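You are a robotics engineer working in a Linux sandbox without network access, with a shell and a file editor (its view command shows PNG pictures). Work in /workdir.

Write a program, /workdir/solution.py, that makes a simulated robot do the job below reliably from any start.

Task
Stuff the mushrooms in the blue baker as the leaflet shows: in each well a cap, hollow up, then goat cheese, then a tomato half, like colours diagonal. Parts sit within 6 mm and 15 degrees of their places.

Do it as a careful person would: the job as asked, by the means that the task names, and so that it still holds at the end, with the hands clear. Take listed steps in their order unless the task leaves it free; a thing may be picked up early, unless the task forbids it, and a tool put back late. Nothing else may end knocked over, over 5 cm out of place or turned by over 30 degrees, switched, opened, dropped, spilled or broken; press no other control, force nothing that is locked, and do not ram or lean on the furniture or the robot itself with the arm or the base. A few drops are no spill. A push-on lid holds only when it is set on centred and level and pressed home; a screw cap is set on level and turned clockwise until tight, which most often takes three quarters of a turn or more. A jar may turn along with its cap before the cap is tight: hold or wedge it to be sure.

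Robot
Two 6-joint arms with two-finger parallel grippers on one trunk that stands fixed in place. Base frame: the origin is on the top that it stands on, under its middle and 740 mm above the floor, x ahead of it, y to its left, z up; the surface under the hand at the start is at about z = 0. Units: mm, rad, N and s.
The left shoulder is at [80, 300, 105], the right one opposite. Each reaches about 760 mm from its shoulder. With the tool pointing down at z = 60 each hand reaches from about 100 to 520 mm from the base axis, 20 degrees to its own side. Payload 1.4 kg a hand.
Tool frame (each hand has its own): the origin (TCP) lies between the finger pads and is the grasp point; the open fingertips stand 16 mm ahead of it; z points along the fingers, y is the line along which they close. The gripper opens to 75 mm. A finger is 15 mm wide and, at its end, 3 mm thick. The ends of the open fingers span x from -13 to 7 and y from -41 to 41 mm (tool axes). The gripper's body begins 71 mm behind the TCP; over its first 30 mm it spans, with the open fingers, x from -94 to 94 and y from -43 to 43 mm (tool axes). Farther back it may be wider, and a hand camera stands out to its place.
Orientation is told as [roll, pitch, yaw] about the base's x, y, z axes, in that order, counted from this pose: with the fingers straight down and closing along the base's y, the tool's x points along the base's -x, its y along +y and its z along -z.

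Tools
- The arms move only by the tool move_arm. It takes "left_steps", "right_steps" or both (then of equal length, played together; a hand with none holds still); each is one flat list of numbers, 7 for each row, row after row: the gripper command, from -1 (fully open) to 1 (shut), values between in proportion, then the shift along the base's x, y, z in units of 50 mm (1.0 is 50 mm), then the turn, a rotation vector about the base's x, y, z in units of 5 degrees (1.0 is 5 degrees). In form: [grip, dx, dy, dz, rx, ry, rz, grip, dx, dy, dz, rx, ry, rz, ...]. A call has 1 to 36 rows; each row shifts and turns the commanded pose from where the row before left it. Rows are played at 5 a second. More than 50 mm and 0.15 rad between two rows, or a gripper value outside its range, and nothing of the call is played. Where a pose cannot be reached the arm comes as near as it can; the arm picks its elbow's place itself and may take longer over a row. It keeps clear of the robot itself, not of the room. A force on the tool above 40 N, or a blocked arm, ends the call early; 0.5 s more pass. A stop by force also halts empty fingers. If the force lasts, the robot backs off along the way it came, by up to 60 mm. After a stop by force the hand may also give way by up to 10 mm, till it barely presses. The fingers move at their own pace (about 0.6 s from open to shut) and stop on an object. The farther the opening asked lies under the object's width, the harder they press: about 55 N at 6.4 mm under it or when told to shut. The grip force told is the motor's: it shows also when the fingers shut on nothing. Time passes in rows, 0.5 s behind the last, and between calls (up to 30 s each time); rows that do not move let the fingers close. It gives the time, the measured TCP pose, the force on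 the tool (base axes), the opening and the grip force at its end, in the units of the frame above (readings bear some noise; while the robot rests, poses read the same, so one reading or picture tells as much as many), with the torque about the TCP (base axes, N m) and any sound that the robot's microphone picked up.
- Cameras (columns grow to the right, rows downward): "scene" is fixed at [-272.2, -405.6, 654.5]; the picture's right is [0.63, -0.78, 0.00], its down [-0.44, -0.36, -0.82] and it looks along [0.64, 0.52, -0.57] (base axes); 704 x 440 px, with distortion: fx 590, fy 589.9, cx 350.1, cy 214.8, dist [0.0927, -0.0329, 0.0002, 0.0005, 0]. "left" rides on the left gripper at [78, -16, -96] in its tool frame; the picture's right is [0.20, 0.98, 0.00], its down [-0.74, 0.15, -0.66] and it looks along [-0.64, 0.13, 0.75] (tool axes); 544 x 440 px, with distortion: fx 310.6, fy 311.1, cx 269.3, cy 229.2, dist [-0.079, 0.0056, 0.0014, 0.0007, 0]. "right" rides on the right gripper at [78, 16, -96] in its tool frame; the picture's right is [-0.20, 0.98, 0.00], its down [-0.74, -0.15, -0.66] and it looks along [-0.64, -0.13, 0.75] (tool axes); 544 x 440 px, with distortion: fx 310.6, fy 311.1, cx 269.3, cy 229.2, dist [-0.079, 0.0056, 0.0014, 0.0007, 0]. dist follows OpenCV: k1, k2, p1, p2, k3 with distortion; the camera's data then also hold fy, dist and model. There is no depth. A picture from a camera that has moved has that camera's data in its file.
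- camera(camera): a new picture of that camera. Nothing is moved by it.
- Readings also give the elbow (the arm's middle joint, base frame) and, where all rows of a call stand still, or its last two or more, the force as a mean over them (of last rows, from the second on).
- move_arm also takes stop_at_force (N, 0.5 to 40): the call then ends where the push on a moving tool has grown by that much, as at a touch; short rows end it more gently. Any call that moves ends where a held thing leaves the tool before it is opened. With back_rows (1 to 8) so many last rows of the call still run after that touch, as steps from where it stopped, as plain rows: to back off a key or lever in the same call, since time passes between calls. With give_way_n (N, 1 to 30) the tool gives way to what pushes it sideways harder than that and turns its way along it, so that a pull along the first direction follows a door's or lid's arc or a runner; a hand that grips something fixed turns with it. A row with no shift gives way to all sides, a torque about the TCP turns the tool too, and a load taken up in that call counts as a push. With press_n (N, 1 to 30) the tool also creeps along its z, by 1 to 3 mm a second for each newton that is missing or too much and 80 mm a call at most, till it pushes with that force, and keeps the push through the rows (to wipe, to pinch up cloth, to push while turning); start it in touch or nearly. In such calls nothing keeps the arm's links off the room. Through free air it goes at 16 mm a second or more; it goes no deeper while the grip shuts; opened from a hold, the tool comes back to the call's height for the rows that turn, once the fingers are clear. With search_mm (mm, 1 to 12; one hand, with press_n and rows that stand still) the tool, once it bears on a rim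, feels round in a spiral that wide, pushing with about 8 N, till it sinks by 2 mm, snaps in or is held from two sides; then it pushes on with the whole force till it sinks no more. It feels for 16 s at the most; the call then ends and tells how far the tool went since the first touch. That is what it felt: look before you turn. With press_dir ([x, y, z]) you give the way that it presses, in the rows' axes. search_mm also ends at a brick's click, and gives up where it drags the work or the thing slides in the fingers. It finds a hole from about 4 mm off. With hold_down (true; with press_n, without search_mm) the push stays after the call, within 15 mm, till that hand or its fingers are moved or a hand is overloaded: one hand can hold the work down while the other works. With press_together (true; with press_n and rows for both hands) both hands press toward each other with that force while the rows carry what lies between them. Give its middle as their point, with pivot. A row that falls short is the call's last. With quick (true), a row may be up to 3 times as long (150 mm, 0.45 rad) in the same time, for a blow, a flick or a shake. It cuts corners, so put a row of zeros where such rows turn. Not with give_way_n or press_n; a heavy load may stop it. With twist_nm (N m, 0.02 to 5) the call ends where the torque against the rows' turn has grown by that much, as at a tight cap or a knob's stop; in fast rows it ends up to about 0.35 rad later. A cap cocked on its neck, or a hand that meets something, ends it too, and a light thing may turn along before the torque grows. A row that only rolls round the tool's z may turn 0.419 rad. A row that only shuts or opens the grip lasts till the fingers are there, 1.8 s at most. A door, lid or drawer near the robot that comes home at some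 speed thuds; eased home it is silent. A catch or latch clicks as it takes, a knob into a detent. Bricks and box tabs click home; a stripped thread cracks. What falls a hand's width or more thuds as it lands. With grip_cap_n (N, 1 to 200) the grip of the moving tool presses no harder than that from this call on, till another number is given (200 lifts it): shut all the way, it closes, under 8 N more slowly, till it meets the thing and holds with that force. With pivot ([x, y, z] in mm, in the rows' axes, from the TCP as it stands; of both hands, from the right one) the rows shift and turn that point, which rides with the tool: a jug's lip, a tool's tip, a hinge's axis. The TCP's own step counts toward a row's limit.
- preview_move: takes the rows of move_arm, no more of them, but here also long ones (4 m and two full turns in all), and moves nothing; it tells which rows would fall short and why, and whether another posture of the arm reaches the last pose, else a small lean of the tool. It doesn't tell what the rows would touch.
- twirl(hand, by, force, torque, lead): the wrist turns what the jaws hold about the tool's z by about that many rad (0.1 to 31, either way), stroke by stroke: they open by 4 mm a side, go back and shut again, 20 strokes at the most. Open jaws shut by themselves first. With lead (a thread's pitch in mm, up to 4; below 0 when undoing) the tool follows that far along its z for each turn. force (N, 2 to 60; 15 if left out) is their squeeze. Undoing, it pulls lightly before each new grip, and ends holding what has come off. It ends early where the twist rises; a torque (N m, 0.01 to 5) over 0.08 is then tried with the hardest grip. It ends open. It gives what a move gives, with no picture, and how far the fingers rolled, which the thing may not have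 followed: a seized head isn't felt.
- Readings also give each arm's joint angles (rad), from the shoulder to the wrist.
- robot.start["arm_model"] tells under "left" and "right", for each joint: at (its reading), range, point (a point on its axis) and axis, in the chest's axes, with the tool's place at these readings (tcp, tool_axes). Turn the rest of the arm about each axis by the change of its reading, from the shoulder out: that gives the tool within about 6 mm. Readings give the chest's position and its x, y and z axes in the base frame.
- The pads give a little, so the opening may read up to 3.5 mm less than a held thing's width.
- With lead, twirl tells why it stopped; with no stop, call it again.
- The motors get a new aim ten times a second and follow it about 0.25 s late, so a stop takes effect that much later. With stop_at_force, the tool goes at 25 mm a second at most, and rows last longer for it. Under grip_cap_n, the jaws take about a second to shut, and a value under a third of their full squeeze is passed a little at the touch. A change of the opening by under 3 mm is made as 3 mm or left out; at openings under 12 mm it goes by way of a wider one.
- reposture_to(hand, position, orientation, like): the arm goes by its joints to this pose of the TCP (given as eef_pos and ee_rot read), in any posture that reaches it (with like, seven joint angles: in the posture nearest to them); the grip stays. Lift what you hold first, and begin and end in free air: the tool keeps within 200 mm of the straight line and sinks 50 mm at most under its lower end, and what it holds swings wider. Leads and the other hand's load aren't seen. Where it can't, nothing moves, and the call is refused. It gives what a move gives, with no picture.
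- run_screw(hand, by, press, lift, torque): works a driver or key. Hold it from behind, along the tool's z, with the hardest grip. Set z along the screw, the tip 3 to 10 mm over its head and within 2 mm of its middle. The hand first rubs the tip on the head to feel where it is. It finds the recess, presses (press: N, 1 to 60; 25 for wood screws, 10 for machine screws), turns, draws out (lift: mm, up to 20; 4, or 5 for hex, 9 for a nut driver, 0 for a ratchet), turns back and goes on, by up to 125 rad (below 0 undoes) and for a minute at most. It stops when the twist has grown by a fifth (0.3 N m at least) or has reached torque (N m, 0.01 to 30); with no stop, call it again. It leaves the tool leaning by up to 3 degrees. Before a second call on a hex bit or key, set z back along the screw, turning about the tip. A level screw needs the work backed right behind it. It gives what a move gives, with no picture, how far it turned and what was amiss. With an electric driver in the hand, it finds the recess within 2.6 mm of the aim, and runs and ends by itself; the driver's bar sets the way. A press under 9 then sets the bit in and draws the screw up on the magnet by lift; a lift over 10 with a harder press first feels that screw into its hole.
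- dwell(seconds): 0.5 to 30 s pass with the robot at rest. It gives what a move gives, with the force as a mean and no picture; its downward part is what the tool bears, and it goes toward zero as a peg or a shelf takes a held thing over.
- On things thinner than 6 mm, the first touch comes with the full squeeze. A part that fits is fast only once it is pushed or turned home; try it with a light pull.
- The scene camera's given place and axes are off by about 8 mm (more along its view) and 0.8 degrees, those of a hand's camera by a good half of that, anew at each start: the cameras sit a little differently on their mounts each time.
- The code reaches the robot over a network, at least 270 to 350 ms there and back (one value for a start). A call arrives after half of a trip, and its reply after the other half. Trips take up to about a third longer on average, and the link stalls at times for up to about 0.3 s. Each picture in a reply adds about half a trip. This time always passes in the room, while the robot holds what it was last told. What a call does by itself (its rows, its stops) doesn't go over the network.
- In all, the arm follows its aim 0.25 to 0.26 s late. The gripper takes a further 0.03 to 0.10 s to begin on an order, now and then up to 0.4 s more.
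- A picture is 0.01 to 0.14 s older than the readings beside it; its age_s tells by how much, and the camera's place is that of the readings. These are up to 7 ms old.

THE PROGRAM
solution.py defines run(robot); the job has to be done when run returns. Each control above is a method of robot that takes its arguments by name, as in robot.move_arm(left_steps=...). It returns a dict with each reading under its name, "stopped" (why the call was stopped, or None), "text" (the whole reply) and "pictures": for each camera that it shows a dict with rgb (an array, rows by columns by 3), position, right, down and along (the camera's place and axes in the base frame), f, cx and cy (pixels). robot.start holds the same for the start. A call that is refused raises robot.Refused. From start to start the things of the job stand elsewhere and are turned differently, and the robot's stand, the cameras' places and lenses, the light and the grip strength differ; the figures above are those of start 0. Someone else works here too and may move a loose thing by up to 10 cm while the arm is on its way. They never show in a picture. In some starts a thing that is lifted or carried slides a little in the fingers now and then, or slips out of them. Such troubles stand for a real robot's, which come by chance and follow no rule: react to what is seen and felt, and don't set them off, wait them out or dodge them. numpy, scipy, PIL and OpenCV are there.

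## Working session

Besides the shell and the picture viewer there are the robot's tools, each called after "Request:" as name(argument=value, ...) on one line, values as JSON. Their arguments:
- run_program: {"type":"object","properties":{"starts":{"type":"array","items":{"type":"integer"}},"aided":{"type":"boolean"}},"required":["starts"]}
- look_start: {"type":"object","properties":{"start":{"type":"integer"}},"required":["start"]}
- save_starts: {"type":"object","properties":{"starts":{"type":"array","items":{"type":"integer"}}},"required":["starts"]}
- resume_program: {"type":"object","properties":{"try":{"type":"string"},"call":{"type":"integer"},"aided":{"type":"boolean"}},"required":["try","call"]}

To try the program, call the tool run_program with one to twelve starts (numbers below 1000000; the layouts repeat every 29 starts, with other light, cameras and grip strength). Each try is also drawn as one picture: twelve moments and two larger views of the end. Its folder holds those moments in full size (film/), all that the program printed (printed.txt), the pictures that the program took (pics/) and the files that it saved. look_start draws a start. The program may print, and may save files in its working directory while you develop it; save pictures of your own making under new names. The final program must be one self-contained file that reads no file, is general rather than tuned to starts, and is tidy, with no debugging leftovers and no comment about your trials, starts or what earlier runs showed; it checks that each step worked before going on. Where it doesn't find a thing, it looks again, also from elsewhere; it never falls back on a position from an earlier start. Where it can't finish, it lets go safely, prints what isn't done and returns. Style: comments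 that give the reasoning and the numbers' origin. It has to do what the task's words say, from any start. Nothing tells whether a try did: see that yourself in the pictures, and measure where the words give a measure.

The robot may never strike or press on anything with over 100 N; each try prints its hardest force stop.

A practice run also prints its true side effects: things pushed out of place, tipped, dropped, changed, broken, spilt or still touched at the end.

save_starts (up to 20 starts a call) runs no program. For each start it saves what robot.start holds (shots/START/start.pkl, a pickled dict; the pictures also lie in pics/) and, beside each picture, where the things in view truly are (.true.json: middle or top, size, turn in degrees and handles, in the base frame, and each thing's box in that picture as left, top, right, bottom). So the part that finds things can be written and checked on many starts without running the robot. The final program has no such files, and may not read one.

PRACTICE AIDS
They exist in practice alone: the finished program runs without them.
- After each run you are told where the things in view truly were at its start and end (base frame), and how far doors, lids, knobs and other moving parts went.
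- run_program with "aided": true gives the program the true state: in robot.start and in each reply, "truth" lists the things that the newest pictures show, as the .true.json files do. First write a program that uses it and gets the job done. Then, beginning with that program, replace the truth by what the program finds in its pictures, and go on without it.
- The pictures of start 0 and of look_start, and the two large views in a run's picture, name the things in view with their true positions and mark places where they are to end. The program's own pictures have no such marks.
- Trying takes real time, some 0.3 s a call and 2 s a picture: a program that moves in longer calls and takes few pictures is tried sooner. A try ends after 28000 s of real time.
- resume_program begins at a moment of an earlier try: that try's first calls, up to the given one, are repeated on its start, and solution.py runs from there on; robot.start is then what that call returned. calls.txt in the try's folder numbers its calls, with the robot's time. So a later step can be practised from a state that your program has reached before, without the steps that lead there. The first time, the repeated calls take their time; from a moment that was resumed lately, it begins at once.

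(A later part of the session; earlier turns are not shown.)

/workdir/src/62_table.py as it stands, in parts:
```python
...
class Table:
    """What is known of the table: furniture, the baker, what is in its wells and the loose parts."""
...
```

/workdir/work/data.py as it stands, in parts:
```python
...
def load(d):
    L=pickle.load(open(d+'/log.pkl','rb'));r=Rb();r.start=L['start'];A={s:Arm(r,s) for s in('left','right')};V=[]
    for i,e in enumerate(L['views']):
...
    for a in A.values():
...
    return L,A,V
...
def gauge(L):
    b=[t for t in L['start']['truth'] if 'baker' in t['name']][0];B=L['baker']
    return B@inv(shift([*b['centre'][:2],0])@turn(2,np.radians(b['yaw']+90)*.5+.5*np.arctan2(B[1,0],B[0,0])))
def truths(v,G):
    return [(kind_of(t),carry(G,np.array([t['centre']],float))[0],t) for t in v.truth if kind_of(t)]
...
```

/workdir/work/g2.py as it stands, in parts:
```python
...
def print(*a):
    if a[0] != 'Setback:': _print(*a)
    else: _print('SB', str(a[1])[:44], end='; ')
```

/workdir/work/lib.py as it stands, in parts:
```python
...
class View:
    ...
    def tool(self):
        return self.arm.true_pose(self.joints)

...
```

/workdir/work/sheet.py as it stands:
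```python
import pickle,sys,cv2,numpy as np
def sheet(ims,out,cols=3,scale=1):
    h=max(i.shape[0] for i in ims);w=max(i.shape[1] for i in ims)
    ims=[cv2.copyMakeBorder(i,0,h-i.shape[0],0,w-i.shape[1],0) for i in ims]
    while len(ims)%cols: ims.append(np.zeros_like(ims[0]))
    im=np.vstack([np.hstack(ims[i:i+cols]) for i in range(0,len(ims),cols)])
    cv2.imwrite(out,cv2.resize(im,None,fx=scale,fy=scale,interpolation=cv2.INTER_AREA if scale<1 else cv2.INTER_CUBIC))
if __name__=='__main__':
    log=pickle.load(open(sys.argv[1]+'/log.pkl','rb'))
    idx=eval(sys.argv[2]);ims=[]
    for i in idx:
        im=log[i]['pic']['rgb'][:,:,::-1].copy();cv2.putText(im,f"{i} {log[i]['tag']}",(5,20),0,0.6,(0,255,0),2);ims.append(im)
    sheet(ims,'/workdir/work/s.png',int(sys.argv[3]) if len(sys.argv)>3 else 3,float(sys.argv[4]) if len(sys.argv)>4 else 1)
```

```bash
cd /workdir; cat src/70_job.py
```

```text
# ---------------------------------------------------------------- the job

def survey_posture(swivel, near, side):
    """A posture with the camera about 380 mm up, looking steeply down to one side of the arm."""
    return np.array([np.radians(swivel), *((-0.3, 2.0, 1.45) if near else (0.2, 1.46, 1.39)),
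                     -0.5 * side, 1.15 * side])


# Together these views cover all of the table that the hands reach.
SURVEY = {"left": [survey_posture(*each) for each in (
              (0, False, -1), (5, True, -1), (-10, True, -1), (-35, True, -1),
              (-50, False, 1), (-30, False, 1), (-15, False, 1), (10, True, 1))],
          "right": [survey_posture(*each) for each in (
              (-5, True, -1), (10, False, -1), (50, False, -1), (40, False, 1), (15, False, 1))]}
# Drawn in and turned outward, an arm is out of the other's way.
PARKED = {"left": np.array([0.3, -0.15, 1.85, 1.35, 0, 0]),
          "right": np.array([-0.3, -0.15, 1.85, 1.35, 0, 0])}
YAWS = turn(2, np.radians(np.arange(0, 360, 15)))
ATTITUDES = np.array([yaw @ turn(1, pitch) @ turn(0, roll) @ TOOL_DOWN for yaw in YAWS
                      for pitch in np.radians([-30, -15, 0, 15, 30]) for roll in np.radians([-25, 0, 25])])
PITCHES = np.radians(np.arange(-60, 61, 7.5))
# A part that is let go leaning by up to 26 degrees drops level; it would tip over at about 55.
TIPPINGS = np.radians([0, -13, 13, -26, 26])
SEARCH_POINTS = np.array([[x, y, 10.0] for x in (110, 280, 450) for y in range(-260, 650, 150)])

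HOVER = 50.0            # the hand looks at a part from this far back along its fingers
PICK_PLAY, RELEASE_PLAY = 7.0, 4.0      # mm between each pad and the part
DETOUR = 8.0            # the cost of putting a part down on the way and taking it anew
# The task allows 6 mm and 15 degrees; the rest is left for what the pictures are off.
ALLOWED_MISS, ALLOWED_LEAN = 4.2, 13.0
# How far a part may be from where it is expected (see fit_part), and the baker (mm and rad).
FROM_AFAR, CLOSE_BY, AT_HAND = (5, 3, 0.2, 0), (2.5, 2.5, 0.15, 0), (2, 2, 0.05, 0)
HELD, SEATED = (2, 2, 0.1, 0.05), (4, 0.7, 0.1, 0)
BAKER_SPREAD = [4, 4, 3, 0.02, 0.02, 0.02]
MOST_SETBACKS, MOST_IN_A_ROW = 60, 14


class Job:
    def __init__(self, robot):
        self.robot, self.arms = robot, [Arm(robot, "left"), Arm(robot, "right")]
        self.table = Table()
        self.setbacks = self.in_a_row = 0
        self.unchecked = False      # whether the baker is due to be looked over
        self.chance = np.random.default_rng(0)

    # ---- getting about

    def other(self, arm):
        return self.arms[arm is self.arms[0]]

    def space(self, arm, without=()):
        return Space(arm, self.other(arm), self.table.heights(without))

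    def whim(self, shape):
        """Chance costs that grow with each setback, so that the next try is made another way."""
        return self.chance.random(shape) * min(self.in_a_row, 4)

    def go_to_best(self, arm, poses, cost):
        """Go to the cheapest of some poses to which there is a free way, and tell which it is."""
        space = self.space(arm)
        for best in np.argsort(cost)[:8]:
            path = space.route(poses[best]) if np.isfinite(cost[best]) else None
            if path is not None:
                arm.follow(path, 30.0 if arm.load else 45.0)
                return best
        raise Setback("no free way")

    def take_posture(self, arm, joints):
        self.go_to_best(arm, [arm.true_pose(joints)], [0])

    def park(self, arm):
        if abs(arm.joints - PARKED[arm.side]).max() > 0.1:
            self.take_posture(arm, PARKED[arm.side])

    def look_at(self, arm, target, distances, penalty=lambda joints: 0):
        """Take the camera to where it has a point in plain sight, from steeply above if it can."""
        self.park(self.other(arm))
        if arm.load is None:
            arm.opening = FULL_OPENING
        mount = arm.mount()
        aim = unit(mount[:3, :3] @ [0, -0.33, 1])       # the picture's free part, over the fingertips
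        poses = np.concatenate([shift(target) @ ATTITUDES @ shift(-mount[:3, 3] - aim * distance)
                                for distance in distances])
        joints = arm.joints_for(poses)
        slant = np.degrees(np.arccos(-(poses[:, :3, :3] @ aim)[:, 2]))
        cost = (self.space(arm).cost(poses, arm.width, CRUISE + 15, arm.load) + (slant / 25) ** 2
                + 0.3 * abs(joints - arm.joints).max(1) + penalty(joints) + self.whim(len(poses)))
        if arm.load is not None:
            cost += (lean(poses @ arm.load.pose) / 12) ** 2
        self.go_to_best(arm, poses, cost)
        return arm.look()

    # ---- getting to know the table

    def sweep(self, arm):
        """The survey views of one arm."""
        self.park(self.other(arm))
        views = []
        for joints in SURVEY[arm.side]:
            self.take_posture(arm, joints + [self.whim(1)[0] * -0.05 * arm.sign, 0, 0, 0, 0, 0])
            views.append(arm.look())
        return views

    def sightings(self, arm, views):
        """The baker in these views and in four more, taken with the wrist held otherwise."""
        found = list(filter(None, map(find_baker, views)))
        if found and arm is self.arms[0]:
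            self.table.baker = max(found, key=lambda each: len(each[1].points))[0]
        if self.table.baker is None:
            raise Setback("the baker isn't to be seen")
        seen = [edges.view.joints for _, edges in found]

        def sameness(joints):
            return sum(3 * np.exp(-(((joints - old) / [0.5, 0.5, 0.5, 0.5, 0.5, 1.2]) ** 2).sum(1))
                       for old in seen)

        for _ in range(4):
            view = self.look_at(arm, self.table.baker[:3, 3], (210, 260, 330, 420), sameness)
            seen.append(view.joints)
            found += filter(None, [find_baker(view)])
        return found

    def get_bearings(self):
        views, fingers, sightings = [], [], []
        for arm in self.arms:
            own = self.sweep(arm)
            fingers.append(find_fingers(own))
            sightings += self.sightings(arm, own)
            views += own
        self.table.baker, misfits = calibrate(fingers, sightings)
        if np.percentile(misfits, 85) > 2.5:
            raise Setback("the views of the baker don't agree")
        self.table.survey(views + [edges.view for _, edges in sightings if edges.view not in views])
        self.take_in(views)
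        return True

    def take_in(self, views):
        found = [each for view in views for each in find_parts(view, self.table.could_be_loose)]
        return self.table.note(part for part, _ in sorted(found, key=lambda each: -each[1]))

    def search(self, kinds):
        """Look over the whole table for a missing part."""
        start = self.arms[0].pose[:3, 3]
        for point in sorted(SEARCH_POINTS, key=lambda point: norm(point - start)):
            arm = self.arms[int(point[1] < 0)]
            try:
                fresh = self.take_in([self.look_at(arm, point, (300, 360, 430))])
            except Setback:
                continue
            if any(part.kind in kinds for part in fresh):
                return
        raise Setback("no more of " + " or ".join(sorted(kinds)) + " is to be seen")

    def baker_in(self, view):
        """The baker's pose as this view has it, which is what counts for a hand close by."""
        table, load = self.table, view.arm.load
        hiding = [part.hull for part in table.loose] + ([load.within(view.tool).hull] if load else [])
        found = fit_baker(view, table.baker, BAKER_SPREAD, hiding, table.filling)
        if found is None:
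            self.find_baker_anew(view.arm)
            raise Setback("the baker wasn't seen where it stood")
        if apart(found[0], table.baker) > 7:        # more than the arms are ever off
            table.move_baker(found[0])
        return found[0]

    def find_baker_anew(self, arm):
        table = self.table
        self.withdraw(arm)
        view = self.look_at(arm, table.baker[:3, 3], (330, 400))
        hiding = [arm.load.within(view.tool).hull] if arm.load else []
        found = find_baker(view, hiding, table.filling, table.baker)
        if found is not None:
            table.move_baker(found[0])
        self.take_in([view])

    # ---- choosing how to take a part and put it down

    def awkwardness(self, arm, part, tools):
        """The cost of each of some tool poses at a part, the ways there and away included."""
        space, opening = self.space(arm, without=[part.pose]), part.shape.opening(PICK_PLAY)
        # A part that seems a little under or over its ground shows what the arm is off there.
        lowest = part.hull[part.hull[:, 2].argmin()]
        sunk = self.table.ground[cells(lowest)] - lowest[2]
        poses = shift([0, 0, 1.5 + (min(sunk, 5) if sunk > -5.5 else 0)]) @ tools.reshape(-1, 4, 4)
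        # What the camera is off in depth matters the less, the more steeply it looks.
        slant = np.degrees(np.arccos(unit((poses @ arm.mount())[:, :3, 3] - part.middle)[:, 2]))
        cost = space.cost(poses, opening, -10) + (lean(poses) / 25) ** 2 + (slant / 30) ** 2
        for away in (poses @ shift([0, 0, -HOVER]), shift([0, 0, 25]) @ poses):
            cost += 0.3 * space.cost(away, opening, -10)
        return cost.reshape(tools.shape[:-2])

    def open_wells(self, part):
        """The wells that can take this part now."""
        table = self.table
        return [well for well in table.next_wells
                if table.place_of(well).kind == part.kind
                and not any(table.covers(each, well) for each in table.loose if each is not part)]

    def goals(self, part):
        """Where a part can go next, each with its well (None for a stop on the way)."""
        table = self.table
        return ([(table.place_of(well).within(table.baker), well) for well in self.open_wells(part)]
                + [(spot, None) for spot in table.free_spots(part.kind)[:2]])

    def put_downs(self, arm, holds, goal, well, yaws):
        """For each tool pose on a part, the tool poses that put it on a goal, and their costs."""
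        tilts = TIPPINGS if well is None else np.zeros(1)
        tipped = turn(1, tilts)
        tipped[:, 2, 3] = -carry(tipped, goal.shape.hull)[..., 2].min(1)
        # The part is round, so the pads may be taken to close along its y.
        holds = turn(2, np.arctan2(holds[:, 0, 1], holds[:, 1, 1])) @ holds
        tools = goal.pose @ yaws @ (tipped @ holds[:, None])[:, :, None]
        cost = self.awkwardness(arm, goal, tools) + (tilts[:, None] / 0.2) ** 2 + DETOUR * (well is None)
        return tools.reshape(len(holds), -1, 4, 4), cost.reshape(len(holds), -1)

    def onward_cost(self, arm, part):
        """For each pitch of the tool on a part, the cost of getting rid of it again."""
        holds = np.array([part.shape.hold(pitch) for pitch in PITCHES])
        costs = [self.put_downs(arm, holds, *goal, YAWS[::2])[1].min(1) for goal in self.goals(part)]
        return np.min(costs + [np.full(len(holds), np.inf)], 0)

    def grasps(self, arm, part, onward):
        """Tool poses for taking a part, and their costs."""
        tools = part.pose @ YAWS @ np.array([part.shape.hold(pitch) for pitch in PITCHES])[:, None]
        cost = self.awkwardness(arm, part, tools) + (onward + (PITCHES / 0.5) ** 2)[:, None]
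        return tools.reshape(-1, 4, 4), cost.ravel()

    def choose(self):
        """The next part to take, with the arm for it and its onward costs."""
        table, wells = self.table, self.table.next_wells
        kinds = {table.place_of(well).kind for well in wells}
        if not any(part.kind in kinds for part in table.loose):
            self.search(kinds)
        # What lies in or next to the baker goes first, which makes room there.
        wanted = [part for part in table.loose
                  if part.kind in kinds or any(table.covers(part, well) for well in wells)]
        for part in sorted(wanted, key=lambda part: (part.doubts, apart(part.pose, table.baker))):
            options = []
            for arm in self.arms:
                if np.isfinite(self.grasps(arm, part, 0)[1].min()):
                    onward = self.onward_cost(arm, part)
                    options.append((self.grasps(arm, part, onward)[1].min() + self.whim(1)[0], arm, onward))
            cost, arm, onward = min(options, key=lambda each: each[0], default=(np.inf, None, None))
            if np.isfinite(cost):
                return arm, part, onward
        raise Setback("no hand can get at the parts")

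    # ---- taking a part and putting it down

    def withdraw(self, arm):
        """Back the fingers away from whatever they are among."""
        if arm.pose[2, 3] < 90:
            arm.slide(arm.pose @ shift([0, 0, -HOVER]))

    def seen_again(self, part, seen):
        """Note a part as just seen, or that it wasn't. Tilts within the fit's scatter count as none."""
        table = self.table
        if seen is None:
            part.doubts += 1
            table.loose = [each for each in table.loose if each.doubts < 2]
            raise Setback(f"the {part.kind} wasn't seen where it lay")
        table.loose = [each for each in table.loose if each is not part]
        return table.note([seen.level() if lean(seen.pose) < 10 else seen])[0]

    def examine(self, arm, part):
        """Look at a part from above. Gives it as seen, or None if it sits right in a well."""
        table = self.table
        view = self.look_at(arm, part.middle, (200, 250, 320))
        found = [each for each in self.take_in([view]) if each.kind == part.kind and each.overlaps(part)]
        part = found[0] if found else part
        # One picture tells a height to some 4 mm, the arm to 2 mm.
        sunk = table.ground[cells(part.middle)] - part.foot[2]
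        guess = part.within(shift([0, 0, sunk])) if abs(sunk) < 9 and lean(part.pose) < 10 else part
        part = self.seen_again(part, refit_part(view, guess, FROM_AFAR))
        for well in self.open_wells(part):
            if table.covers(part, well) and self.accept(view, self.baker_in(view), part, well):
                return None
        return part

    def accept(self, view, baker, part, well, allowed=ALLOWED_MISS):
        """Count a loose part as placed if it sits right in its well."""
        table = self.table
        place, stack = table.place_of(well), table.stacks[well]
        # If it does, its height is known far better than a picture tells it.
        too_high = part.middle[2] - place.within(baker).middle[2]
        hiding = [each.hull for each in table.loose if each.foot[2] > part.middle[2]]
        seen = refit_part(view, part.level().within(shift([0, 0, -too_high])), SEATED, hiding)
        if seen is None or abs(too_high) > 10:
            return False
        sitting = seen.within(inv(baker))
        miss = max(apart(sitting.level().pose, each.pose) for each in [place] + stack[-1:])
        if miss > allowed or lean(sitting.pose) > ALLOWED_LEAN:
            return False
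        table.loose.remove(part)
        stack.append(sitting.level())
        return True

    def pick(self, arm, part, onward):
        """Take a part up, unless it turns out to sit right in its well already."""
        part = self.examine(arm, part)
        if part is None:
            return
        arm.opening = part.shape.opening(PICK_PLAY)
        # A second choice is made from close by, where the part's tilt shows best.
        for stay in (0.3, 4.0):
            tools, cost = self.grasps(arm, part, onward)
            hovers = tools @ shift([0, 0, -HOVER])
            cost += stay * abs(arm.joints_for(hovers) - arm.joints).max(1)
            grasp = tools[self.go_to_best(arm, hovers, cost + (self.whim(len(cost)) if stay < 1 else 0))]
            before, part = part, self.seen_again(part, refit_part(arm.look(), part, CLOSE_BY))
            grasp = shift(part.middle - before.middle) @ grasp
            if lean(inv(before.pose) @ part.pose) < 5:
                break
        arm.slide(grasp @ shift([0, 0, -12]), stride=10.0)
        arm.slide(grasp, stride=4.0)
        seen = refit_part(arm.look(), part, AT_HAND) or part
        grasp = shift(seen.middle - part.middle) @ grasp
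        if norm(arm.settle(grasp)) > 5:
            raise Setback(f"the fingers don't get round the {part.kind}")
        arm.shut(part.shape.force)
        held = seen.within(inv(arm.pose))
        arm.load = held.within(shift([0, -held.middle[1], 0]))      # the fingers centre it
        self.table.loose.remove(part)
        self.check_grip(arm)
        arm.slide(shift([0, 0, 15]) @ arm.pose, stride=5.0)
        arm.slide(grasp @ shift([0, 0, -HOVER]), stride=10.0)
        self.check_grip(arm)

    def check_grip(self, arm):
        # Pads and part both give, by up to 7 mm together; empty fingers shut all the way.
        if not -10 < arm.gap - 2 * arm.load.shape.radius < 3:
            raise Setback(f"the {arm.load.kind} isn't in the fingers")

    def look_at_load(self, arm):
        """A view from the carrying hand, which also tells how the part sits in the fingers by now."""
        self.check_grip(arm)
        view = arm.look()
        seen = refit_part(view, arm.load.within(view.tool), HELD)
        if seen is not None:
            arm.load = seen.within(inv(view.tool))
        return view

    def aim(self, view, goal, well):
        """Where the carried part's foot is to go, as this view has it."""
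        if well is None:
            return goal.foot
        place, stack = self.table.place_of(well).foot, self.table.stacks[well]
        # A third of the way from its proper place to the middle of what it is to sit on.
        place[:2] = (2 * place[:2] + stack[-1].foot[:2]) / 3 if stack else place[:2]
        return carry(self.baker_in(view), place[None])[0]

    def carry_over(self, arm):
        """Take the load over a well or, if this hand can't as it holds it, over a free spot."""
        self.park(self.other(arm))
        for stay in (0.3, 4.0, 4.0):
            goals, hovers, costs = [], [], []
            for goal, well in self.goals(arm.load):
                tools, cost = self.put_downs(arm, inv(arm.load.pose)[None], goal, well, YAWS)
                goals += [(goal, well)] * cost.size
                hovers += list(shift([0, 0, max(25, CRUISE - goal.foot[2])]) @ tools[0])
                costs += list(cost[0])
            if not goals:
                raise Setback(f"there is no room for the {arm.load.kind}")
            change = abs(arm.joints_for(np.array(hovers)) - arm.joints).max(1)
            best = self.go_to_best(arm, hovers, costs + stay * change + self.whim(len(costs)))
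            before, view = arm.load, self.look_at_load(arm)
            if lean(inv(before.pose) @ arm.load.pose) < 6:      # else it has turned in the fingers
                break
        return view, *goals[best]

    def deliver(self, arm):
        """Put the carried part down and, if that is in a well, check how it sits."""
        view, goal, well = self.carry_over(arm)
        place = self.aim(view, goal, well)

        def over(height):
            """The tool's pose with the part this far over its place; the fingertips stay clear."""
            foot = arm.load.within(arm.pose).foot
            tips = carry(arm.pose, FINGERTIPS * [1, arm.gap / 2, 1])[:, 2].min()
            needed = (0 if well is None else goal.shape.surround) + 1 - (tips - foot[2])
            return shift(place + [0, 0, height + max(needed, 0)] - foot) @ arm.pose

        # It is centred first above the rim that it sinks into, then just over its seat. The
        # joints' play swallows a part of each small step, so each is checked in a picture.
        for step, height in enumerate([goal.shape.surround + 4] + [2.5] * 3):
            arm.slide(over(height + 3), stride=8.0) if step < 2 else None
            arm.settle(over(height))
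            place = self.aim(self.look_at_load(arm), goal, well)
            if step > 0 and (well is None or apart(over(0), arm.pose) < 1.2):
                break
            if step == 0:
                arm.settle(over(height))
        arm.slide(over(0), stride=2.0)
        self.release(arm)
        part = self.table.note([Part(goal.kind, shift(place))])[0]
        self.in_a_row += 1
        if well is not None:
            if self.examine(arm, part) is not None:
                raise Setback(f"the {part.kind} sits askew")
            self.in_a_row = 0

    def release(self, arm):
        part, arm.load = arm.load.within(arm.pose), None
        self.table.note([part])
        arm.set_opening(part.shape.opening(RELEASE_PLAY))
        arm.slide(shift([0, 0, 15]) @ arm.pose, stride=5.0)
        arm.slide(arm.pose @ shift([0, 0, 15 - HOVER]), stride=10.0)

    # ---- the whole job

    def inspect(self):
        """Look over the top of each stack; what is amiss counts as loose again."""
        table, arm = self.table, self.arms[0]
        view = self.look_at(arm, table.baker[:3, 3], (260, 320))
        baker = self.baker_in(view)
        self.take_in([view])
        for well, stack in enumerate(table.stacks):
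            if stack:
                part = stack.pop().within(baker)
                table.loose.append(part)
                # It has passed once, from closer by, so only a clear change counts.
                self.accept(view, baker, part, well, ALLOWED_MISS + 1)
        self.unchecked = False

    def recover(self, setback):
        print("Setback:", setback)
        self.setbacks, self.in_a_row, self.unchecked = self.setbacks + 1, self.in_a_row + 1, True
        for arm in self.arms:
            if arm.load is not None:
                arm.read(self.robot.dwell(seconds=1))       # for fingers that lost it to close
                try:
                    self.check_grip(arm)
                except Setback:
                    # It lies somewhere below, and is looked for there.
                    below = arm.load.within(arm.pose).foot
                    below[2] = self.table.heights()[cells(below)]
                    self.table.loose.append(Part(arm.load.kind, shift(below)))
                    arm.set_opening(arm.load.shape.opening(PICK_PLAY))
                    arm.load = None
            self.withdraw(arm)

    def persist(self, step):
        """Repeat a step until it says that it is done; False if the setbacks get too many."""
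        trouble = None
        while self.setbacks < MOST_SETBACKS and self.in_a_row < MOST_IN_A_ROW:
            try:
                if trouble is not None:
                    trouble, setback = None, trouble
                    self.recover(setback)
                if step():
                    return True
            except (Setback, self.robot.Refused) as setback:
                trouble = setback
        return False

    def work(self):
        """One step of the job. True once all wells are full and have been checked."""
        carrying = [arm for arm in self.arms if arm.load]
        if carrying:
            layer = self.table.layer
            self.deliver(carrying[0])
            self.unchecked |= self.table.layer > layer
        elif self.unchecked:
            self.inspect()
        elif self.table.layer < LAYERS:
            layer = self.table.layer
            self.pick(*self.choose())
            self.unchecked |= self.table.layer > layer
        else:
            return True
        return False

    def stand_back(self):
        for arm in self.arms:
            if arm.load is not None:
                self.deliver(arm)
            arm.opening = FULL_OPENING
            self.park(arm)
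        return True


def run(robot):
    job = Job(robot)
    done = job.persist(job.get_bearings) and job.persist(job.work)
    job.setbacks = job.in_a_row = 0
    job.persist(job.stand_back)
    if done:
        print("All four mushrooms are stuffed.")
    else:
        print("Not done. Layers in the four wells:", [len(stack) for stack in job.table.stacks])
```

```bash
cd /workdir; cat work/g2.py work/devlog.py work/data.py work/build.py work/ed.py work/n.sh; cat work/f1.py work/c1.py work/a2.py work/a3.py
```

```text
def _tagged(cls, name):
    f = getattr(cls, name)
    def g(self, *a, **k):
        old = TAG[0]; TAG[0] = name if name not in ('get_bearings',) else 'survey'
        if name in ('pick',): note('PICK', self.robot.n, a[0].side, a[1].kind, a[1].middle, 'lean', round(float(lean(a[1].pose))))
        if name in ('deliver',): note('DELIVER', self.robot.n, a[0].side)
        if name == 'recover': note('RECOVER', self.robot.n, str(a[0])[:200])
        try:
            out = f(self, *a, **k)
            if name == 'accept': note('ACCEPT', self.robot.n, out, 'well', a[3], self.table.stacks[a[3]][-1].pose[:3, 3] - WELLS[a[3]] if out else '')
            if name == 'get_bearings': LOG['baker'] = self.table.baker; LOG['error'] = {a.side: a.error for a in self.arms}; note('LOOSE', [(p.kind, p.middle.round().tolist()) for p in self.table.loose])
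            return out
        finally: TAG[0] = old
    setattr(cls, name, g)
for _n in ('get_bearings', 'pick', 'deliver', 'accept', 'examine', 'inspect', 'recover', 'search', 'find_baker_anew'): _tagged(Job, _n)
_refit = refit_part
def refit_part(view, guess, spread, hiding=()):
    p = _refit(view, guess, spread, hiding)
    LOG['views'][view.index].setdefault('fits', []).append((guess.kind, guess.pose.copy(), None if p is None else p.pose.copy()))
    note('  fit v%d' % view.index, guess.kind, None if p is None else '%s lean %.0f z %.1f' % (p.middle - guess.middle, lean(p.pose), p.foot[2]), 'gap', view.gap)
    return p
_run = run
run = logged(_run)

_print = print
def print(*a):
    if a[0] != 'Setback:': _print(*a)
    else: _print('SB', str(a[1])[:44], end='; ')


# ======== development logging
import pickle as _pk, time as _time, traceback as _tb
np.set_printoptions(suppress=True, linewidth=200, precision=1)
LOG = dict(views=[], calls=[], notes=[]); TAG = ['']
def note(*a): LOG['notes'].append(' '.join(str(v) for v in a))
class _Robot:
    def __init__(s, r): s.r = r; s.start = r.start; s.Refused = r.Refused; s.n = 0; s.truth = r.start.get('truth')
    def __getattr__(s, name):
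        def call(**k):
            out = getattr(s.r, name)(**k); s.n += 1
            if out.get('truth'): s.truth = out['truth']
            LOG['calls'].append((s.n, name, k, {a: b for a, b in out.items() if a not in ('pictures', 'truth', 'text', 'chest axes', 'chest position')}))
            if out.get('stopped'): note('STOPPED', s.n, name, out['stopped'])
            if 'short' in out.get('text', '') and name == 'move_arm': note('SHORT', s.n, out['text'][out['text'].find('short') - 40:][:200])
            return out
        return call
def _look(self):
    r = self.robot.camera(camera=self.side); p = r['pictures'][self.side]; self.read_pose = told_pose(p) @ inv(self.told_mount); v = View(self, p); v.truth = r.get('truth'); v.index = len(LOG['views'])
    LOG['views'].append(dict(tag=TAG[0], n=self.robot.n, side=self.side, pic={**p, 'rgb': cv2.imencode('.png', p['rgb'])[1]}, truth=v.truth, gap=self.gap, error=self.error.copy(), load=None if self.load is None else (self.load.kind, self.load.pose.copy())))
    return v
Arm.look = _look
def logged(body):
    def run(robot):
        LOG['start'] = {k: v for k, v in robot.start.items() if k != 'pictures'}
        LOG['start']['pictures'] = {k: {**p, 'rgb': None} for k, p in robot.start['pictures'].items()}
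        t = _time.process_time()
        try: body(_Robot(robot))
        except Exception: print(_tb.format_exc()[-1200:])
        print('cpu', round(_time.process_time() - t), 'views', len(LOG['views']))
        _pk.dump(LOG, open('log.pkl', 'wb')); open('notes.txt', 'w').write('\n'.join(LOG['notes']))
    return run
def kind_of(t):
    n = t['name']
    return 'cap' if n == 'mushroom cap' else 'cheese' if 'cheese' in n else n.split()[0] if 'tomato' in n else None
import sys,pickle,glob,time;sys.path.insert(0,'/workdir/work')
from lib import *
from sheet import sheet
np.set_printoptions(suppress=True,linewidth=220,precision=1)
def kind_of(t):
    n=t['name'];return 'cap' if n=='mushroom cap' else 'cheese' if 'cheese' in n else n.split()[0] if 'tomato' in n else None
class Rb: pass
import functools
@functools.lru_cache(26)
def _images(v):
    rgb=cv2.imdecode(v.png,1);soft=cv2.GaussianBlur(rgb.astype(np.float32),(0,0),.8);return rgb,soft,np.log(soft+8)
class LV(View):
    def __init__(s,a,p):
        View.__init__(s,a,{**p,'rgb':np.zeros((3,3,3),np.uint8)});s.png=p['rgb']
        for k in('rgb','soft','logs'): del s.__dict__[k]
    def __getattr__(s,k):
        if k in('rgb','soft','logs'): return _images(s)[('rgb','soft','logs').index(k)]
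        raise AttributeError(k)
def load(d):
    L=pickle.load(open(d+'/log.pkl','rb'));r=Rb();r.start=L['start'];A={s:Arm(r,s) for s in('left','right')};V=[]
    for i,e in enumerate(L['views']):
        a=A[e['side']];a.gap=e['gap'];a.read_pose=told_pose(e['pic'])@inv(a.told_mount);v=LV(a,e['pic']);v.tag=e['tag'];v.truth=e['truth'];v.index=i;v.n=e['n'];v.load=e['load'];V.append(v)
    for a in A.values():
        a.read(r.start);a.error=[e['error'] for e in L['views'] if e['side']==a.side][-1] if 'error' not in L else L['error'][a.side]
    return L,A,V
def label(im,t,y=18):
    im=np.ascontiguousarray(im);cv2.putText(im,t,(4,y),0,.5,(0,0,0),3);cv2.putText(im,t,(4,y),0,.5,(0,255,0),1);return im
def gauge(L):
    b=[t for t in L['start']['truth'] if 'baker' in t['name']][0];B=L['baker']
    return B@inv(shift([*b['centre'][:2],0])@turn(2,np.radians(b['yaw']+90)*.5+.5*np.arctan2(B[1,0],B[0,0])))
def truths(v,G):
    return [(kind_of(t),carry(G,np.array([t['centre']],float))[0],t) for t in v.truth if kind_of(t)]
def crop(v,p,mm,size=200,gamma=True):
    uv=v.project(p[None])[0];h=mm*310/((p-v.camera[:3,3])@v.camera[:3,2]);k=size/(2*h)
    M=np.array([[k,0,size/2-k*uv[0]],[0,k,size/2-k*uv[1]]]);im=cv2.warpAffine(v.rgb,M,(size,size),flags=cv2.INTER_CUBIC)[:,:,::-1]
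    if gamma: im=np.clip(im*(190/max(np.percentile(im[size//4:-size//4,size//4:-size//4],90),30)),0,255).astype(np.uint8)
    return np.ascontiguousarray(im),M
def target(v,G):
    T=truths(v,G);return min(T,key=lambda t:norm(t[1][:2]-v.tool[:2,3]) if v.tag=='hover' else norm(v.project(t[1][None])[0]-[269,126])) if T else None
def replay(d,n=None):
    """A job with the table as surveyed in a logged run, and the arms as after call n."""
    from fake import F
    L,A,V=load(d);r=F(0);r.start=L['start'];j=Job(r);j.arms=[A['left'],A['right']]
    last=[o for m,name,k,o in L['calls'] if 'left_eef_pos' in o and (n is None or m<=n)][-1];r.r=last
    for a in j.arms: a.robot=r;a.read(last)
    S=[v for v in V if v.tag=='survey'];j.table.baker=L['baker'];j.table.survey(S);j.take_in(S)
    return L,V,j
if __name__=='__main__':
    L,A,V=load(sys.argv[1]);sheet([label(V[i].rgb[:,:,::-1],f'{i} {V[i].tag}') for i in eval(sys.argv[2])],'/workdir/work/s.png',int(sys.argv[3]),float(sys.argv[4]))
import sys,glob
src=''.join(open(f).read() for f in sorted(glob.glob('/workdir/src/*.py')))
open('/workdir/work/lib.py','w').write(src)
if len(sys.argv)>1:
    extra=''.join(open('/workdir/work/'+f+'.py').read() for f in sys.argv[1:] if f!='final')
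    open('/workdir/solution.py','w').write(src.rstrip()+'\n'+extra)
def sub(f,a,b,n=1):
    f='/workdir/src/'+f;s=open(f).read(); assert a in s,(f,a); open(f,'w').write(s.replace(a,b,n))
def between(f,a,b,new):
    f='/workdir/src/'+f;s=open(f).read(); i=s.index(a); j=s.index(b,i) if b else len(s); open(f,'w').write(s[:i]+new+s[j:])
#!/bin/bash
# compact notes: n.sh RUN [context-before] -> lines before each RECOVER
grep -B${2:-5} -E "^RECOVER|^SHORT" /workdir/runs/$1/notes.txt | grep -v "^LOOSE" | sed 's/^  fit //; s/  */ /g; s/\[ /[/g; s/ gap / g/; s/ lean / l/; s/ z / z/' | cut -c1-110 | tr '\n' '|' | sed 's/|--|/\n/g; s/|\(RECOVER[^|]*\)|/|\1\n/g'; echo
from data import *
import lib
L,A,V=load(sys.argv[1]);G=gauge(L)
for i in eval(sys.argv[2]):
    v=V[i];T=truths(v,G);print('view',i,v.tag,'cam',v.camera[:3,3])
    for p,m in find_parts(v,lambda p:True):
        t=[t for t in T if t[0]==p.kind];t=min(t,key=lambda t:norm(v.project(t[1][None])-v.project(p.middle[None]))) if t else None
        if t: print('  ',p.kind,p.middle,'lean %.0f'%lean(p.pose),'err',p.middle-t[1],'tilt',t[2]['tilt'],'d %.0f'%norm(p.middle-v.camera[:3,3]))
from data import *
L,A,V=load(sys.argv[1]);lo,hi=int(sys.argv[2]),int(sys.argv[3]);side=sys.argv[4] if len(sys.argv)>4 else 'left'
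a=A[side];G=gauge(L)
for n,name,k,o in L['calls']:
    if not lo<=n<=hi: continue
    if name=='camera':
        v=[v for v in V if v.n==n][0];t=min(truths(v,G),key=lambda t:norm(t[1]-v.tool[:3,3]))
        print(n,'view',v.index,'tool',v.tool[:3,3],'part',t[1],'in tool',carry(inv(v.tool),t[1][None])[0])
    elif side+'_steps' in k:
        r=np.reshape(k[side+'_steps'],(-1,7));a.read(o)
        print(n,name[:4],len(r),'cmd',r[:,1:4].sum(0)*50,'pose',a.pose[:3,3],'gap',a.gap,'f',o[side+'_finger_force'],'F',np.array(o[side+'_ft_force']))
from data import *
def true_baker(t,B):
    return shift([*t['centre'][:2],0])@turn(2,np.radians(t['yaw']+90))
def baker_fit(v,L,G):
    b=[t for t in v.truth if 'baker' in t['name']]
    if not b: return None,None
    TB=true_baker(b[0],0)
    if (G@TB)[:2,0]@L['baker'][:2,0]<0: TB=TB@turn(2,np.pi)
    hide=[Part(k,inv(TB)@shift(c-[0,0,SHAPES[k].height/2])).hull for k,c,_ in truths(v,np.eye(4))]
    return TB,fit_baker(v,G@TB,[4,4,3,.02,.02,.02],[Part(v.load[0],v.tool@v.load[1]).hull] if v.load else [],hide)
def rows(d,sel):
  L,A,V=load(d);G=gauge(L)
  for v,e in zip(V,L['views']):
    if v.index not in sel: continue
    for kind,g,p in e.get('fits',[]):
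        if p is None or apart(L['baker'],p)>110: continue
        P=Part(kind,p);T=[t for t in truths(v,np.eye(4)) if t[0]==kind]
        TB,f=baker_fit(v,L,G)
        if not T or TB is None: continue
        if f is None: print(v.index,'NO BAKER');continue
        rel=carry(inv(f[0]),P.middle[None])[0]
        t=min(T,key=lambda t:norm(carry(inv(TB),t[1][None])[0]-rel));tr=carry(inv(TB),t[1][None])[0]
        err=rel-tr;c=v.camera[:3,3];s=unit(P.middle-c);w=WELLS[norm(WELLS[:,:2]-tr[:2],axis=1).argmin()]
        print(v.index,v.tag[:4],kind,'held' if v.load else 'free','err',err,'sight %.1f'%(err@s),'lean %.0f/%d'%(lean(P.pose),t[2]['tilt']),'true',tr-w,'bak',(inv(G@TB)@f[0])[:3,3],'%.1f'%lean(f[0]),len(f[1].points),'sl %.0f'%np.degrees(np.arccos(-s[2])))
if __name__=='__main__': rows(sys.argv[1],eval(sys.argv[2]))
from data import *
L,A,V=load(sys.argv[1]);ims=[]
for i in eval(sys.argv[2]):
    v=V[i];e=L['views'][i]
    for kind,g,p in e.get('fits',[])[:1]:
        P=Part(kind,g if p is None else p);im,M=crop(v,P.middle,P.shape.radius*1.5,480)
        to=lambda q:np.int32((q@M[:,:2].T+M[:,2])*16)
        ed,sight=part_edges(v,P,2,v.clear())
        for a,b in zip(to(v.project(carry(P.pose,ed.points))),to(ed.pixels)):
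            cv2.circle(im,tuple(a),24,(0,255,0),-1,16,4);cv2.circle(im,tuple(b),20,(0,0,255),-1,16,4)
        ims.append(label(im,f'{i} {v.tag} {kind} gap {v.gap} {"FAIL" if p is None else ""}'))
sheet(ims,'/workdir/work/s.png',int(sys.argv[3]) if len(sys.argv)>3 else 3,float(sys.argv[4]) if len(sys.argv)>4 else 1)
```

View /workdir/start0/pics/000_scene.png

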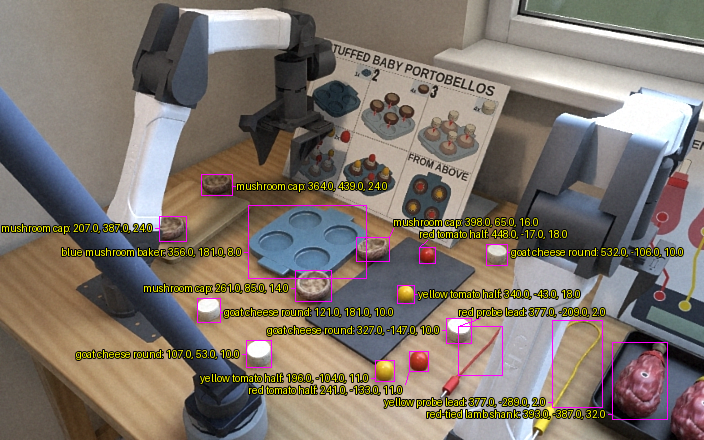

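```bash
cd /workdir/work; export OMP_NUM_THREADS=1 OPENBLAS_NUM_THREADS=1; ./n.sh 019_start26 4; python3 c1.py ../runs/019_start26 348 362 left 2>&1 | cut -c1-220
```

```text
PICK 199 left cheese [219. -121.6 9.5] l24|v59 cheese [0. 0. -0.1] l1 z6.9 g75.0|v60 cheese [-2.2 -0.2 0.3] l2 z6.9 g57.0|v61 cheese None g45.0|RECOVER 208 the cheese isn't in the fingers
v62 cap [-0.3 -0.2 0. ] l1 z6.5 g75.0
ACCEPT 213 True well 3 [0.5 -1. 6. ]|PICK 213 left cheese [224.7 -120.8 17. ] l0|v63 cheese None g75.0|RECOVER 215 the cheese wasn't seen where it lay
v84 cheese [0.2 0.3 -0.1] l0 z29.2 g32.2
v85 cheese [-2. -2.1 2.2] l6 z10.5 g75.0|v85 cheese [-3.8 -2.3 -0.1] l4 z21.0 g75.0|ACCEPT 307 False well 0 |RECOVER 307 the cheese sits askew
PICK 345 left yellow [164. 102.8 12.4] l3
v97 yellow [0.6 0.2 -2.1] l2 z-2.3 g74.5|v98 yellow [0.8 1.2 -1.1] l1 z-3.4 g58.5|v99 yellow [0.2 0.5 0.2] l1 z-3.2 g40.4|RECOVER 359 the yellow isn't in the fingers
v108 yellow [-0. 0. -0.1] l4 z43.8 g24.1
v109 yellow [0.2 0.2 1.1] l11 z24.8 g75.0|v109 yellow [1.8 1.7 -0.2] l3 z39.7 g75.0|ACCEPT 398 False well 3 |RECOVER 398 the yellow sits askew
PICK 404 left yellow [317.3 120.8 41.1] l10
v113 yellow [-0.2 -0.1 1.3] l10 z30.9 g75.0|v114 yellow [-1.5 -3.9 2.2] l3 z34.6 g45.0|v115 yellow [0.4 -0.6 0.9] l0 z36.0 g39.0|RECOVER 415 the yellow isn't in the fingers
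PICK 420 left yellow [318.7 115.6 39. ] l6
v117 yellow [-0.5 0.1 1.3] l6 z34.3 g75.0|v118 yellow [-2.6 1. 2.1] l7 z36.1 g59.0|v119 yellow [-0.3 0.1 0.9] l2 z38.0 g38.0|RECOVER 429 the yellow isn't in the fingers
PICK 464 left cheese [318.8 33.5 27.4] l1
v128 cheese [0. 0. 0.1] l21 z3.5 g74.7|v128 cheese [-7.5 1.3 -0.2] l3 z20.0 g74.7|ACCEPT 466 False well 1 |RECOVER 466 no free way
v130 cheese [0.8 1.5 -0.1] l3 z21.7 g74.7
ACCEPT 470 True well 3 [3. -1.4 20.9]|PICK 470 left cheese [224.7 -120.8 17. ] l0|v131 cheese None g74.7|RECOVER 472 the cheese wasn't seen where it lay
v154 yellow [-0.4 -0.2 -0.3] l2 z43.7 g26.0
v155 yellow [0.1 -0.1 1.1] l8 z27.1 g74.8|v155 yellow [2.1 -2.3 -0.1] l1 z42.7 g74.8|ACCEPT 563 False well 2 |RECOVER 563 the yellow sits askew
v159 yellow [-6.4 0.8 -0.1] l1 z40.8 g74.7
ACCEPT 572 False well 2 |v160 yellow [-6. -1.4 4.5] l9 z27.7 g40.7|v161 yellow [2. 2.1 4.7] l2 z33.6 g40.7|RECOVER 583 the yellow isn't in the fingers

348 move 3 cmd [ 14.6  -4.5 -36.9] pose [153.5 101.6  65.9] gap 58.5 f 0.1 F [-1.4 -1.6  0.7]
349 view 98 tool [154.9 102.7  66. ] part [166.  102.3  11. ] in tool [ 4.   0.4 56. ]
350 move 4 cmd [  7.6  -1.1 -37.8] pose [160.4 100.3  29.4] gap 40.5 f 0.2 F [-1.5  1.1  0.6]
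351 move 4 cmd [  3.2   1.4 -13.2] pose [163.5 101.5  16.8] gap 40.4 f 0.0 F [-1.9  0.3  3.9]
352 view 99 tool [164.1 102.   17.3] part [166.  102.3  11. ] in tool [ 1.1 -0.4  6.5]
353 move 1 cmd [-0.5  0.3 -0.9] pose [162.8 101.   17.1] gap 40.4 f 0.1 F [-0.3  1.2  2.8]
354 move 1 cmd [ 0.9  1.2 -0.6] pose [163.4 101.2  16.9] gap 40.4 f 0.1 F [-1.8  0.3  4.3]
355 move 1 cmd [ 0.3  1.  -0.4] pose [163.5 101.3  16.8] gap 40.4 f 0.0 F [-2.2 -1.1  5. ]
356 move 1 cmd [ 0.2  0.9 -0.4] pose [163.5 101.5  16.7] gap 40.4 f 0.0 F [-0.2 -1.2  4.9]
357 move 1 cmd [ 0.2  0.8 -0.3] pose [163.5 101.5  16.7] gap 40.4 f 0.0 F [-3.9  1.2  6.7]
358 move 1 cmd [ 0.2  0.8 -0.3] pose [163.6 101.6  16.8] gap 40.4 f 0.1 F [-3.2 -2.8  5.5]
359 move 10 cmd [0. 0. 0.] pose [164.  102.9  16.8] gap 34.8 f 2.0 F [-3.1 -0.6  5.5]
361 move 1 cmd [0. 0. 0.] pose [163.9 102.   17.1] gap 39.7 f 0.1 F [-2.4 -0.4  5.7]
362 move 4 cmd [-6.6  0.6 49.6] pose [158.1 108.5  58.8] gap 39.8 f 0.1 F [-0.7 -2.5 -0.3]
```

```bash
cd /workdir/work; ./n.sh 019_start25 4 | cut -c1-500; cat e1.py e2.py
```

```text
ACCEPT 278 True well 1 [0. -0.5 21. ]|PICK 278 left cheese [279.3 -101.6 4.1] l5|v80 cheese [-0.7 -0.7 0.7] l6 z-0.1 g74.7|v81 cheese None g50.7|RECOVER 282 the cheese wasn't seen where it lay
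SHORT 283 nt 4 at its end (1 is at the shoulder); short by 9.0 mm and 0.0 rad)
v82 cheese [1.3 -1.2 0.1] l6 z19.9 g74.7|ACCEPT 285 True well 3 [1.9 -0.4 21.1]|PICK 285 left cheese [279.3 -103.6 11.4] l0|v83 cheese None g74.7|RECOVER 287 the cheese wasn't seen where it lay
v145 yellow [0. -0.2 -0.4] l2 z13.8 g25.2
v146 yellow [0.1 -0. -0.2] l3 z10.7 g25.2|PICK 557 right yellow [330. 20. 17.6] l0|v147 yellow [-0.1 0.1 -0.5] l1 z-4.9 g74.7|RECOVER 559 no free way
v148 yellow [0. 0.5 -0.2] l5 z40.0 g74.7
ACCEPT 562 True well 2 [-0.7 1.3 40.8]|v148 cheese [0. -0.1 -0. ] l2 z21.9 g74.7|ACCEPT 562 True well 3 [0.4 0.5 21. ]|RECOVER 562 no hand can get at the parts
v149 yellow [0. -0.1 -0.1] l3 z40.0 g74.7
ACCEPT 564 True well 2 [-0.6 1.2 40.9]|v149 cheese [-0.2 0.1 -0. ] l2 z21.8 g74.7|ACCEPT 564 True well 3 [0.2 0.6 21. ]|RECOVER 564 no hand can get at the parts
v151 yellow [0.1 0.2 0.8] l9 z17.7 g74.7
v151 yellow [2.6 3.5 -0.2] l4 z40.2 g74.7|ACCEPT 568 False well 2 |v152 yellow None g40.8|RECOVER 570 the yellow wasn't seen where it lay
v162 cheese [3. -0.7 -2.4] l7 z16.3 g74.7
v162 cheese None g74.7|ACCEPT 591 False well 2 |v163 cheese None g49.8|RECOVER 593 the cheese wasn't seen where it lay
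v164 cap [-0. -0.2 0.1] l3 z4.8 g74.7
ACCEPT 595 True well 2 [0.1 -1. 6.1]|v164 cheese [-0.1 0. -0.1] l4 z20.5 g74.7|ACCEPT 595 True well 3 [0.2 0.6 20.9]|RECOVER 634 no more of cheese is to be seen
v183 cap [-0.1 -0.1 0. ] l3 z4.5 g74.7
ACCEPT 637 True well 2 [0.1 -1.1 6.1]|v183 cheese [0.2 0.1 -0.1] l3 z20.7 g74.7|ACCEPT 637 True well 3 [0.4 0.7 20.9]|RECOVER 677 no more of cheese is to be seen
v202 cap [-0. 0. 0.] l2 z4.9 g74.7
ACCEPT 680 True well 2 [0. -1.1 6. ]|v202 cheese [-0.1 -0. -0.1] l3 z21.0 g74.7|ACCEPT 680 True well 3 [0.3 0.7 20.9]|RECOVER 719 no more of cheese is to be seen
v221 cap [0.2 0.1 -0. ] l1 z4.5 g74.7
ACCEPT 722 True well 2 [0.2 -1. 6. ]|v221 cheese [-0.3 -0.2 -0. ] l4 z19.2 g74.7|ACCEPT 722 True well 3 [0.1 0.5 21. ]|RECOVER 766 no more of cheese is to be seen
v240 cap [0.1 -0.4 -0. ] l1 z6.0 g74.7
ACCEPT 769 True well 2 [0.3 -1.4 6. ]|v240 cheese [0.2 0.1 -0.1] l4 z21.0 g74.7|ACCEPT 769 True well 3 [0.2 0.6 20.9]|RECOVER 810 no more of cheese is to be seen

"""refit from a disturbed true pose; level parts only (tilted: magnitude check from logged guess)"""
from data import *
import lib,os
from multiprocessing import Pool
cv2.setNumThreads(1)
RUNS=[d for d in sorted(glob.glob('../runs/01[0138]_*')+glob.glob('../runs/019_*')+glob.glob('../runs/0[2-9]*')) if os.path.exists(d+'/log.pkl')]
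def cases(d,kinds):
    L,A,V=load(d)
    if 'baker' not in L or not L['start'].get('truth'): return
    G=gauge(L);seen=[]
    for v,e in zip(V,L['views']):
        if v.tag in('survey','search'): continue
        T=truths(v,G)
        for k,c,t in T:
            if k not in kinds or t['tilt']>4: continue
            if any(norm(c2[:2]-c[:2])<15 and c2[2]>c[2]+3 for _,c2,_ in T): continue
            dist=norm(c-v.camera[:3,3]);uv=v.project(c[None])[0]
            if dist>300 or not(150<uv[0]<400 and 50<uv[1]<230): continue
            held=v.load is not None and norm(c-v.tool[:3,3])<30
            if v.load is not None and not held: continue
            key=np.r_[c,v.camera[:3,3]]
            if any(norm(key-s)<6 for s in seen): continue
            seen.append(key)
            yield v,Part(k,shift(c-[0,0,SHAPES[k].height/2])),held,[Part(k2,shift(c2-[0,0,SHAPES[k2].height/2])) for k2,c2,_ in T if norm(c2-c)>1]
def one(a):
    d,kinds=a;rng=np.random.default_rng(0);R=[]
    for v,P,held,others in cases(d,kinds):
        for rep in range(2):
            g=P.moved(rng.normal(size=5)*([1,1,1,.04,.04] if held else [2.5,2.5,2,.06,.06]))
            p=lib.refit_part(v,g,getattr(lib,'HS',(2,2,.1,.05)) if held else getattr(lib,'PS',(3,3,.15,0)))
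            s=unit(P.middle-v.camera[:3,3]);dist=norm(P.middle-v.camera[:3,3])
            e=np.full(3,np.nan) if p is None else p.middle-P.middle
            R.append((d[8:],v.index,P.kind,held,dist,np.degrees(np.arccos(-s[2])),e@s,norm(e-s*(e@s)),np.nan if p is None else lean(p.pose),v.gap,P.pose[2,3],g.pose,None if p is None else p.pose))
    return R
def report(R):
    for kinds in(['cap'],['cheese'],['red','yellow']):
        for held,lo,hi in((0,0,150),(0,150,200),(0,200,300),(1,0,200)):
            r=np.array([x[6:9] for x in R if x[2] in kinds and x[3]==held and lo<x[4]<hi])
            if not len(r): continue
            ok=r[np.isfinite(r[:,0])];q=lambda a,p:np.percentile(a,p).round(1)
            print(kinds[0],'held' if held else f'{lo}-{hi}','n',len(r),'fail',len(r)-len(ok),'sight',q(ok[:,0],[2,16,50,84,98]),'across',q(ok[:,1],[50,98]),'lean',q(ok[:,2],[50,90,98,100]))
if __name__=='__main__':
    kinds=sys.argv[1].split(',');R=sum(Pool(2).map(one,[(d,kinds) for d in RUNS],1),[]);pickle.dump(R,open('e1.pkl','wb'));report(R)
from e1 import *
def cfg(c):
    exec(c,lib.__dict__)
    return sum([one((d,sys.argv[1].split(','))) for d in RUNS],[])
if __name__=='__main__':
    with Pool(2,maxtasksperchild=1) as p:
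        for c,R in zip(sys.argv[2:],p.map(cfg,sys.argv[2:],1)): print('##',c);report(R)
    pickle.dump(R,open('e1.pkl','wb'))
```

```bash
cd /workdir; cp -r src src_ctx5
cd work; export OMP_NUM_THREADS=1 OPENBLAS_NUM_THREADS=1
cat > mv.py <<'E'
# moves of things in a run that the hand did not make
from data import *
for d in sys.argv[1:]:
    L=pickle.load(open('../runs/'+d+'/log.pkl','rb'));last={}
    for i,e in enumerate(L['views']):
        if not e['truth']: continue
        for t in e['truth']:
            k=t.get('id',None)
        if i==0: print(e['truth'][0]);break
E
python3 mv.py 019_start26; python3 - <<'E'
from data import *
for d,ids in(('019_start26',(59,60,61,63)),('019_start25',(80,81,83))):
    L,A,V=load('../runs/'+d);G=gauge(L)
    for i in ids: print(d,i,V[i].tool[:3,3],[c.round().tolist() for k,c,t in truths(V[i],G) if k=='cheese'])
E
grep -h "gap" ../runs/01[89]*/notes.txt | grep None
```

```text
{'name': 'blue mushroom baker', 'centre': [361.0, 80.0, 8.0], 'size': [176.0, 212.0, 15.0], 'yaw': -87.0, 'tilt': 0, 'foot_top_z': [0.0, 15.0]}
019_start26 59 [247.5 -88.7  92.6] [[401.0, 39.0, 31.0], [227.0, -121.0, 17.0], [246.0, -229.0, 10.0], [471.0, -182.0, 17.0]]
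019_start26 60 [ 243.7 -111.    82.4] [[401.0, 39.0, 31.0], [227.0, -121.0, 17.0], [246.0, -229.0, 10.0], [471.0, -182.0, 17.0]]
019_start26 61 [ 230.3 -117.1   34.2] [[401.0, 39.0, 31.0], [289.0, -160.0, 17.0], [246.0, -229.0, 10.0], [471.0, -182.0, 17.0]]
019_start26 63 [231.9 -25.4 203. ] [[401.0, 39.0, 31.0], [289.0, -160.0, 17.0], [246.0, -229.0, 10.0], [471.0, -182.0, 17.0]]
019_start25 80 [308.2 -59.1 124.8] [[280.0, -103.0, 10.0], [286.0, 137.0, 31.0], [370.0, 137.0, 31.0], [287.0, 223.0, 31.0]]
019_start25 81 [289.7 -94.7  79.6] [[210.0, -142.0, 10.0], [286.0, 137.0, 31.0], [370.0, 137.0, 31.0], [287.0, 223.0, 31.0]]
019_start25 83 [300.5 -62.3  81.6] [[210.0, -142.0, 10.0], [286.0, 137.0, 31.0], [370.0, 137.0, 31.0], [287.0, 223.0, 31.0]]
  fit v22 cap None gap 75.0
  fit v55 cap None gap 73.2
  fit v100 cheese None gap 48.0
  fit v228 red None gap 40.8
  fit v230 red None gap 40.8
  fit v236 red None gap 40.8
  fit v81 cheese None gap 50.7
  fit v83 cheese None gap 74.7
  fit v84 cheese None gap 74.7
  fit v150 yellow None gap 74.7
  fit v152 yellow None gap 40.8
  fit v153 cheese None gap 74.7
  fit v155 cheese None gap 74.7
  fit v157 cheese None gap 74.7
  fit v159 cheese None gap 74.7
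  fit v161 cheese None gap 74.7
  fit v162 cheese None gap 74.7
  fit v163 cheese None gap 49.8
  fit v61 cheese None gap 45.0
  fit v63 cheese None gap 75.0
  fit v110 cheese None gap 75.0
  fit v112 cheese None gap 75.0
  fit v116 cheese None gap 75.0
  fit v131 cheese None gap 74.7
  fit v156 cheese None gap 74.7
```

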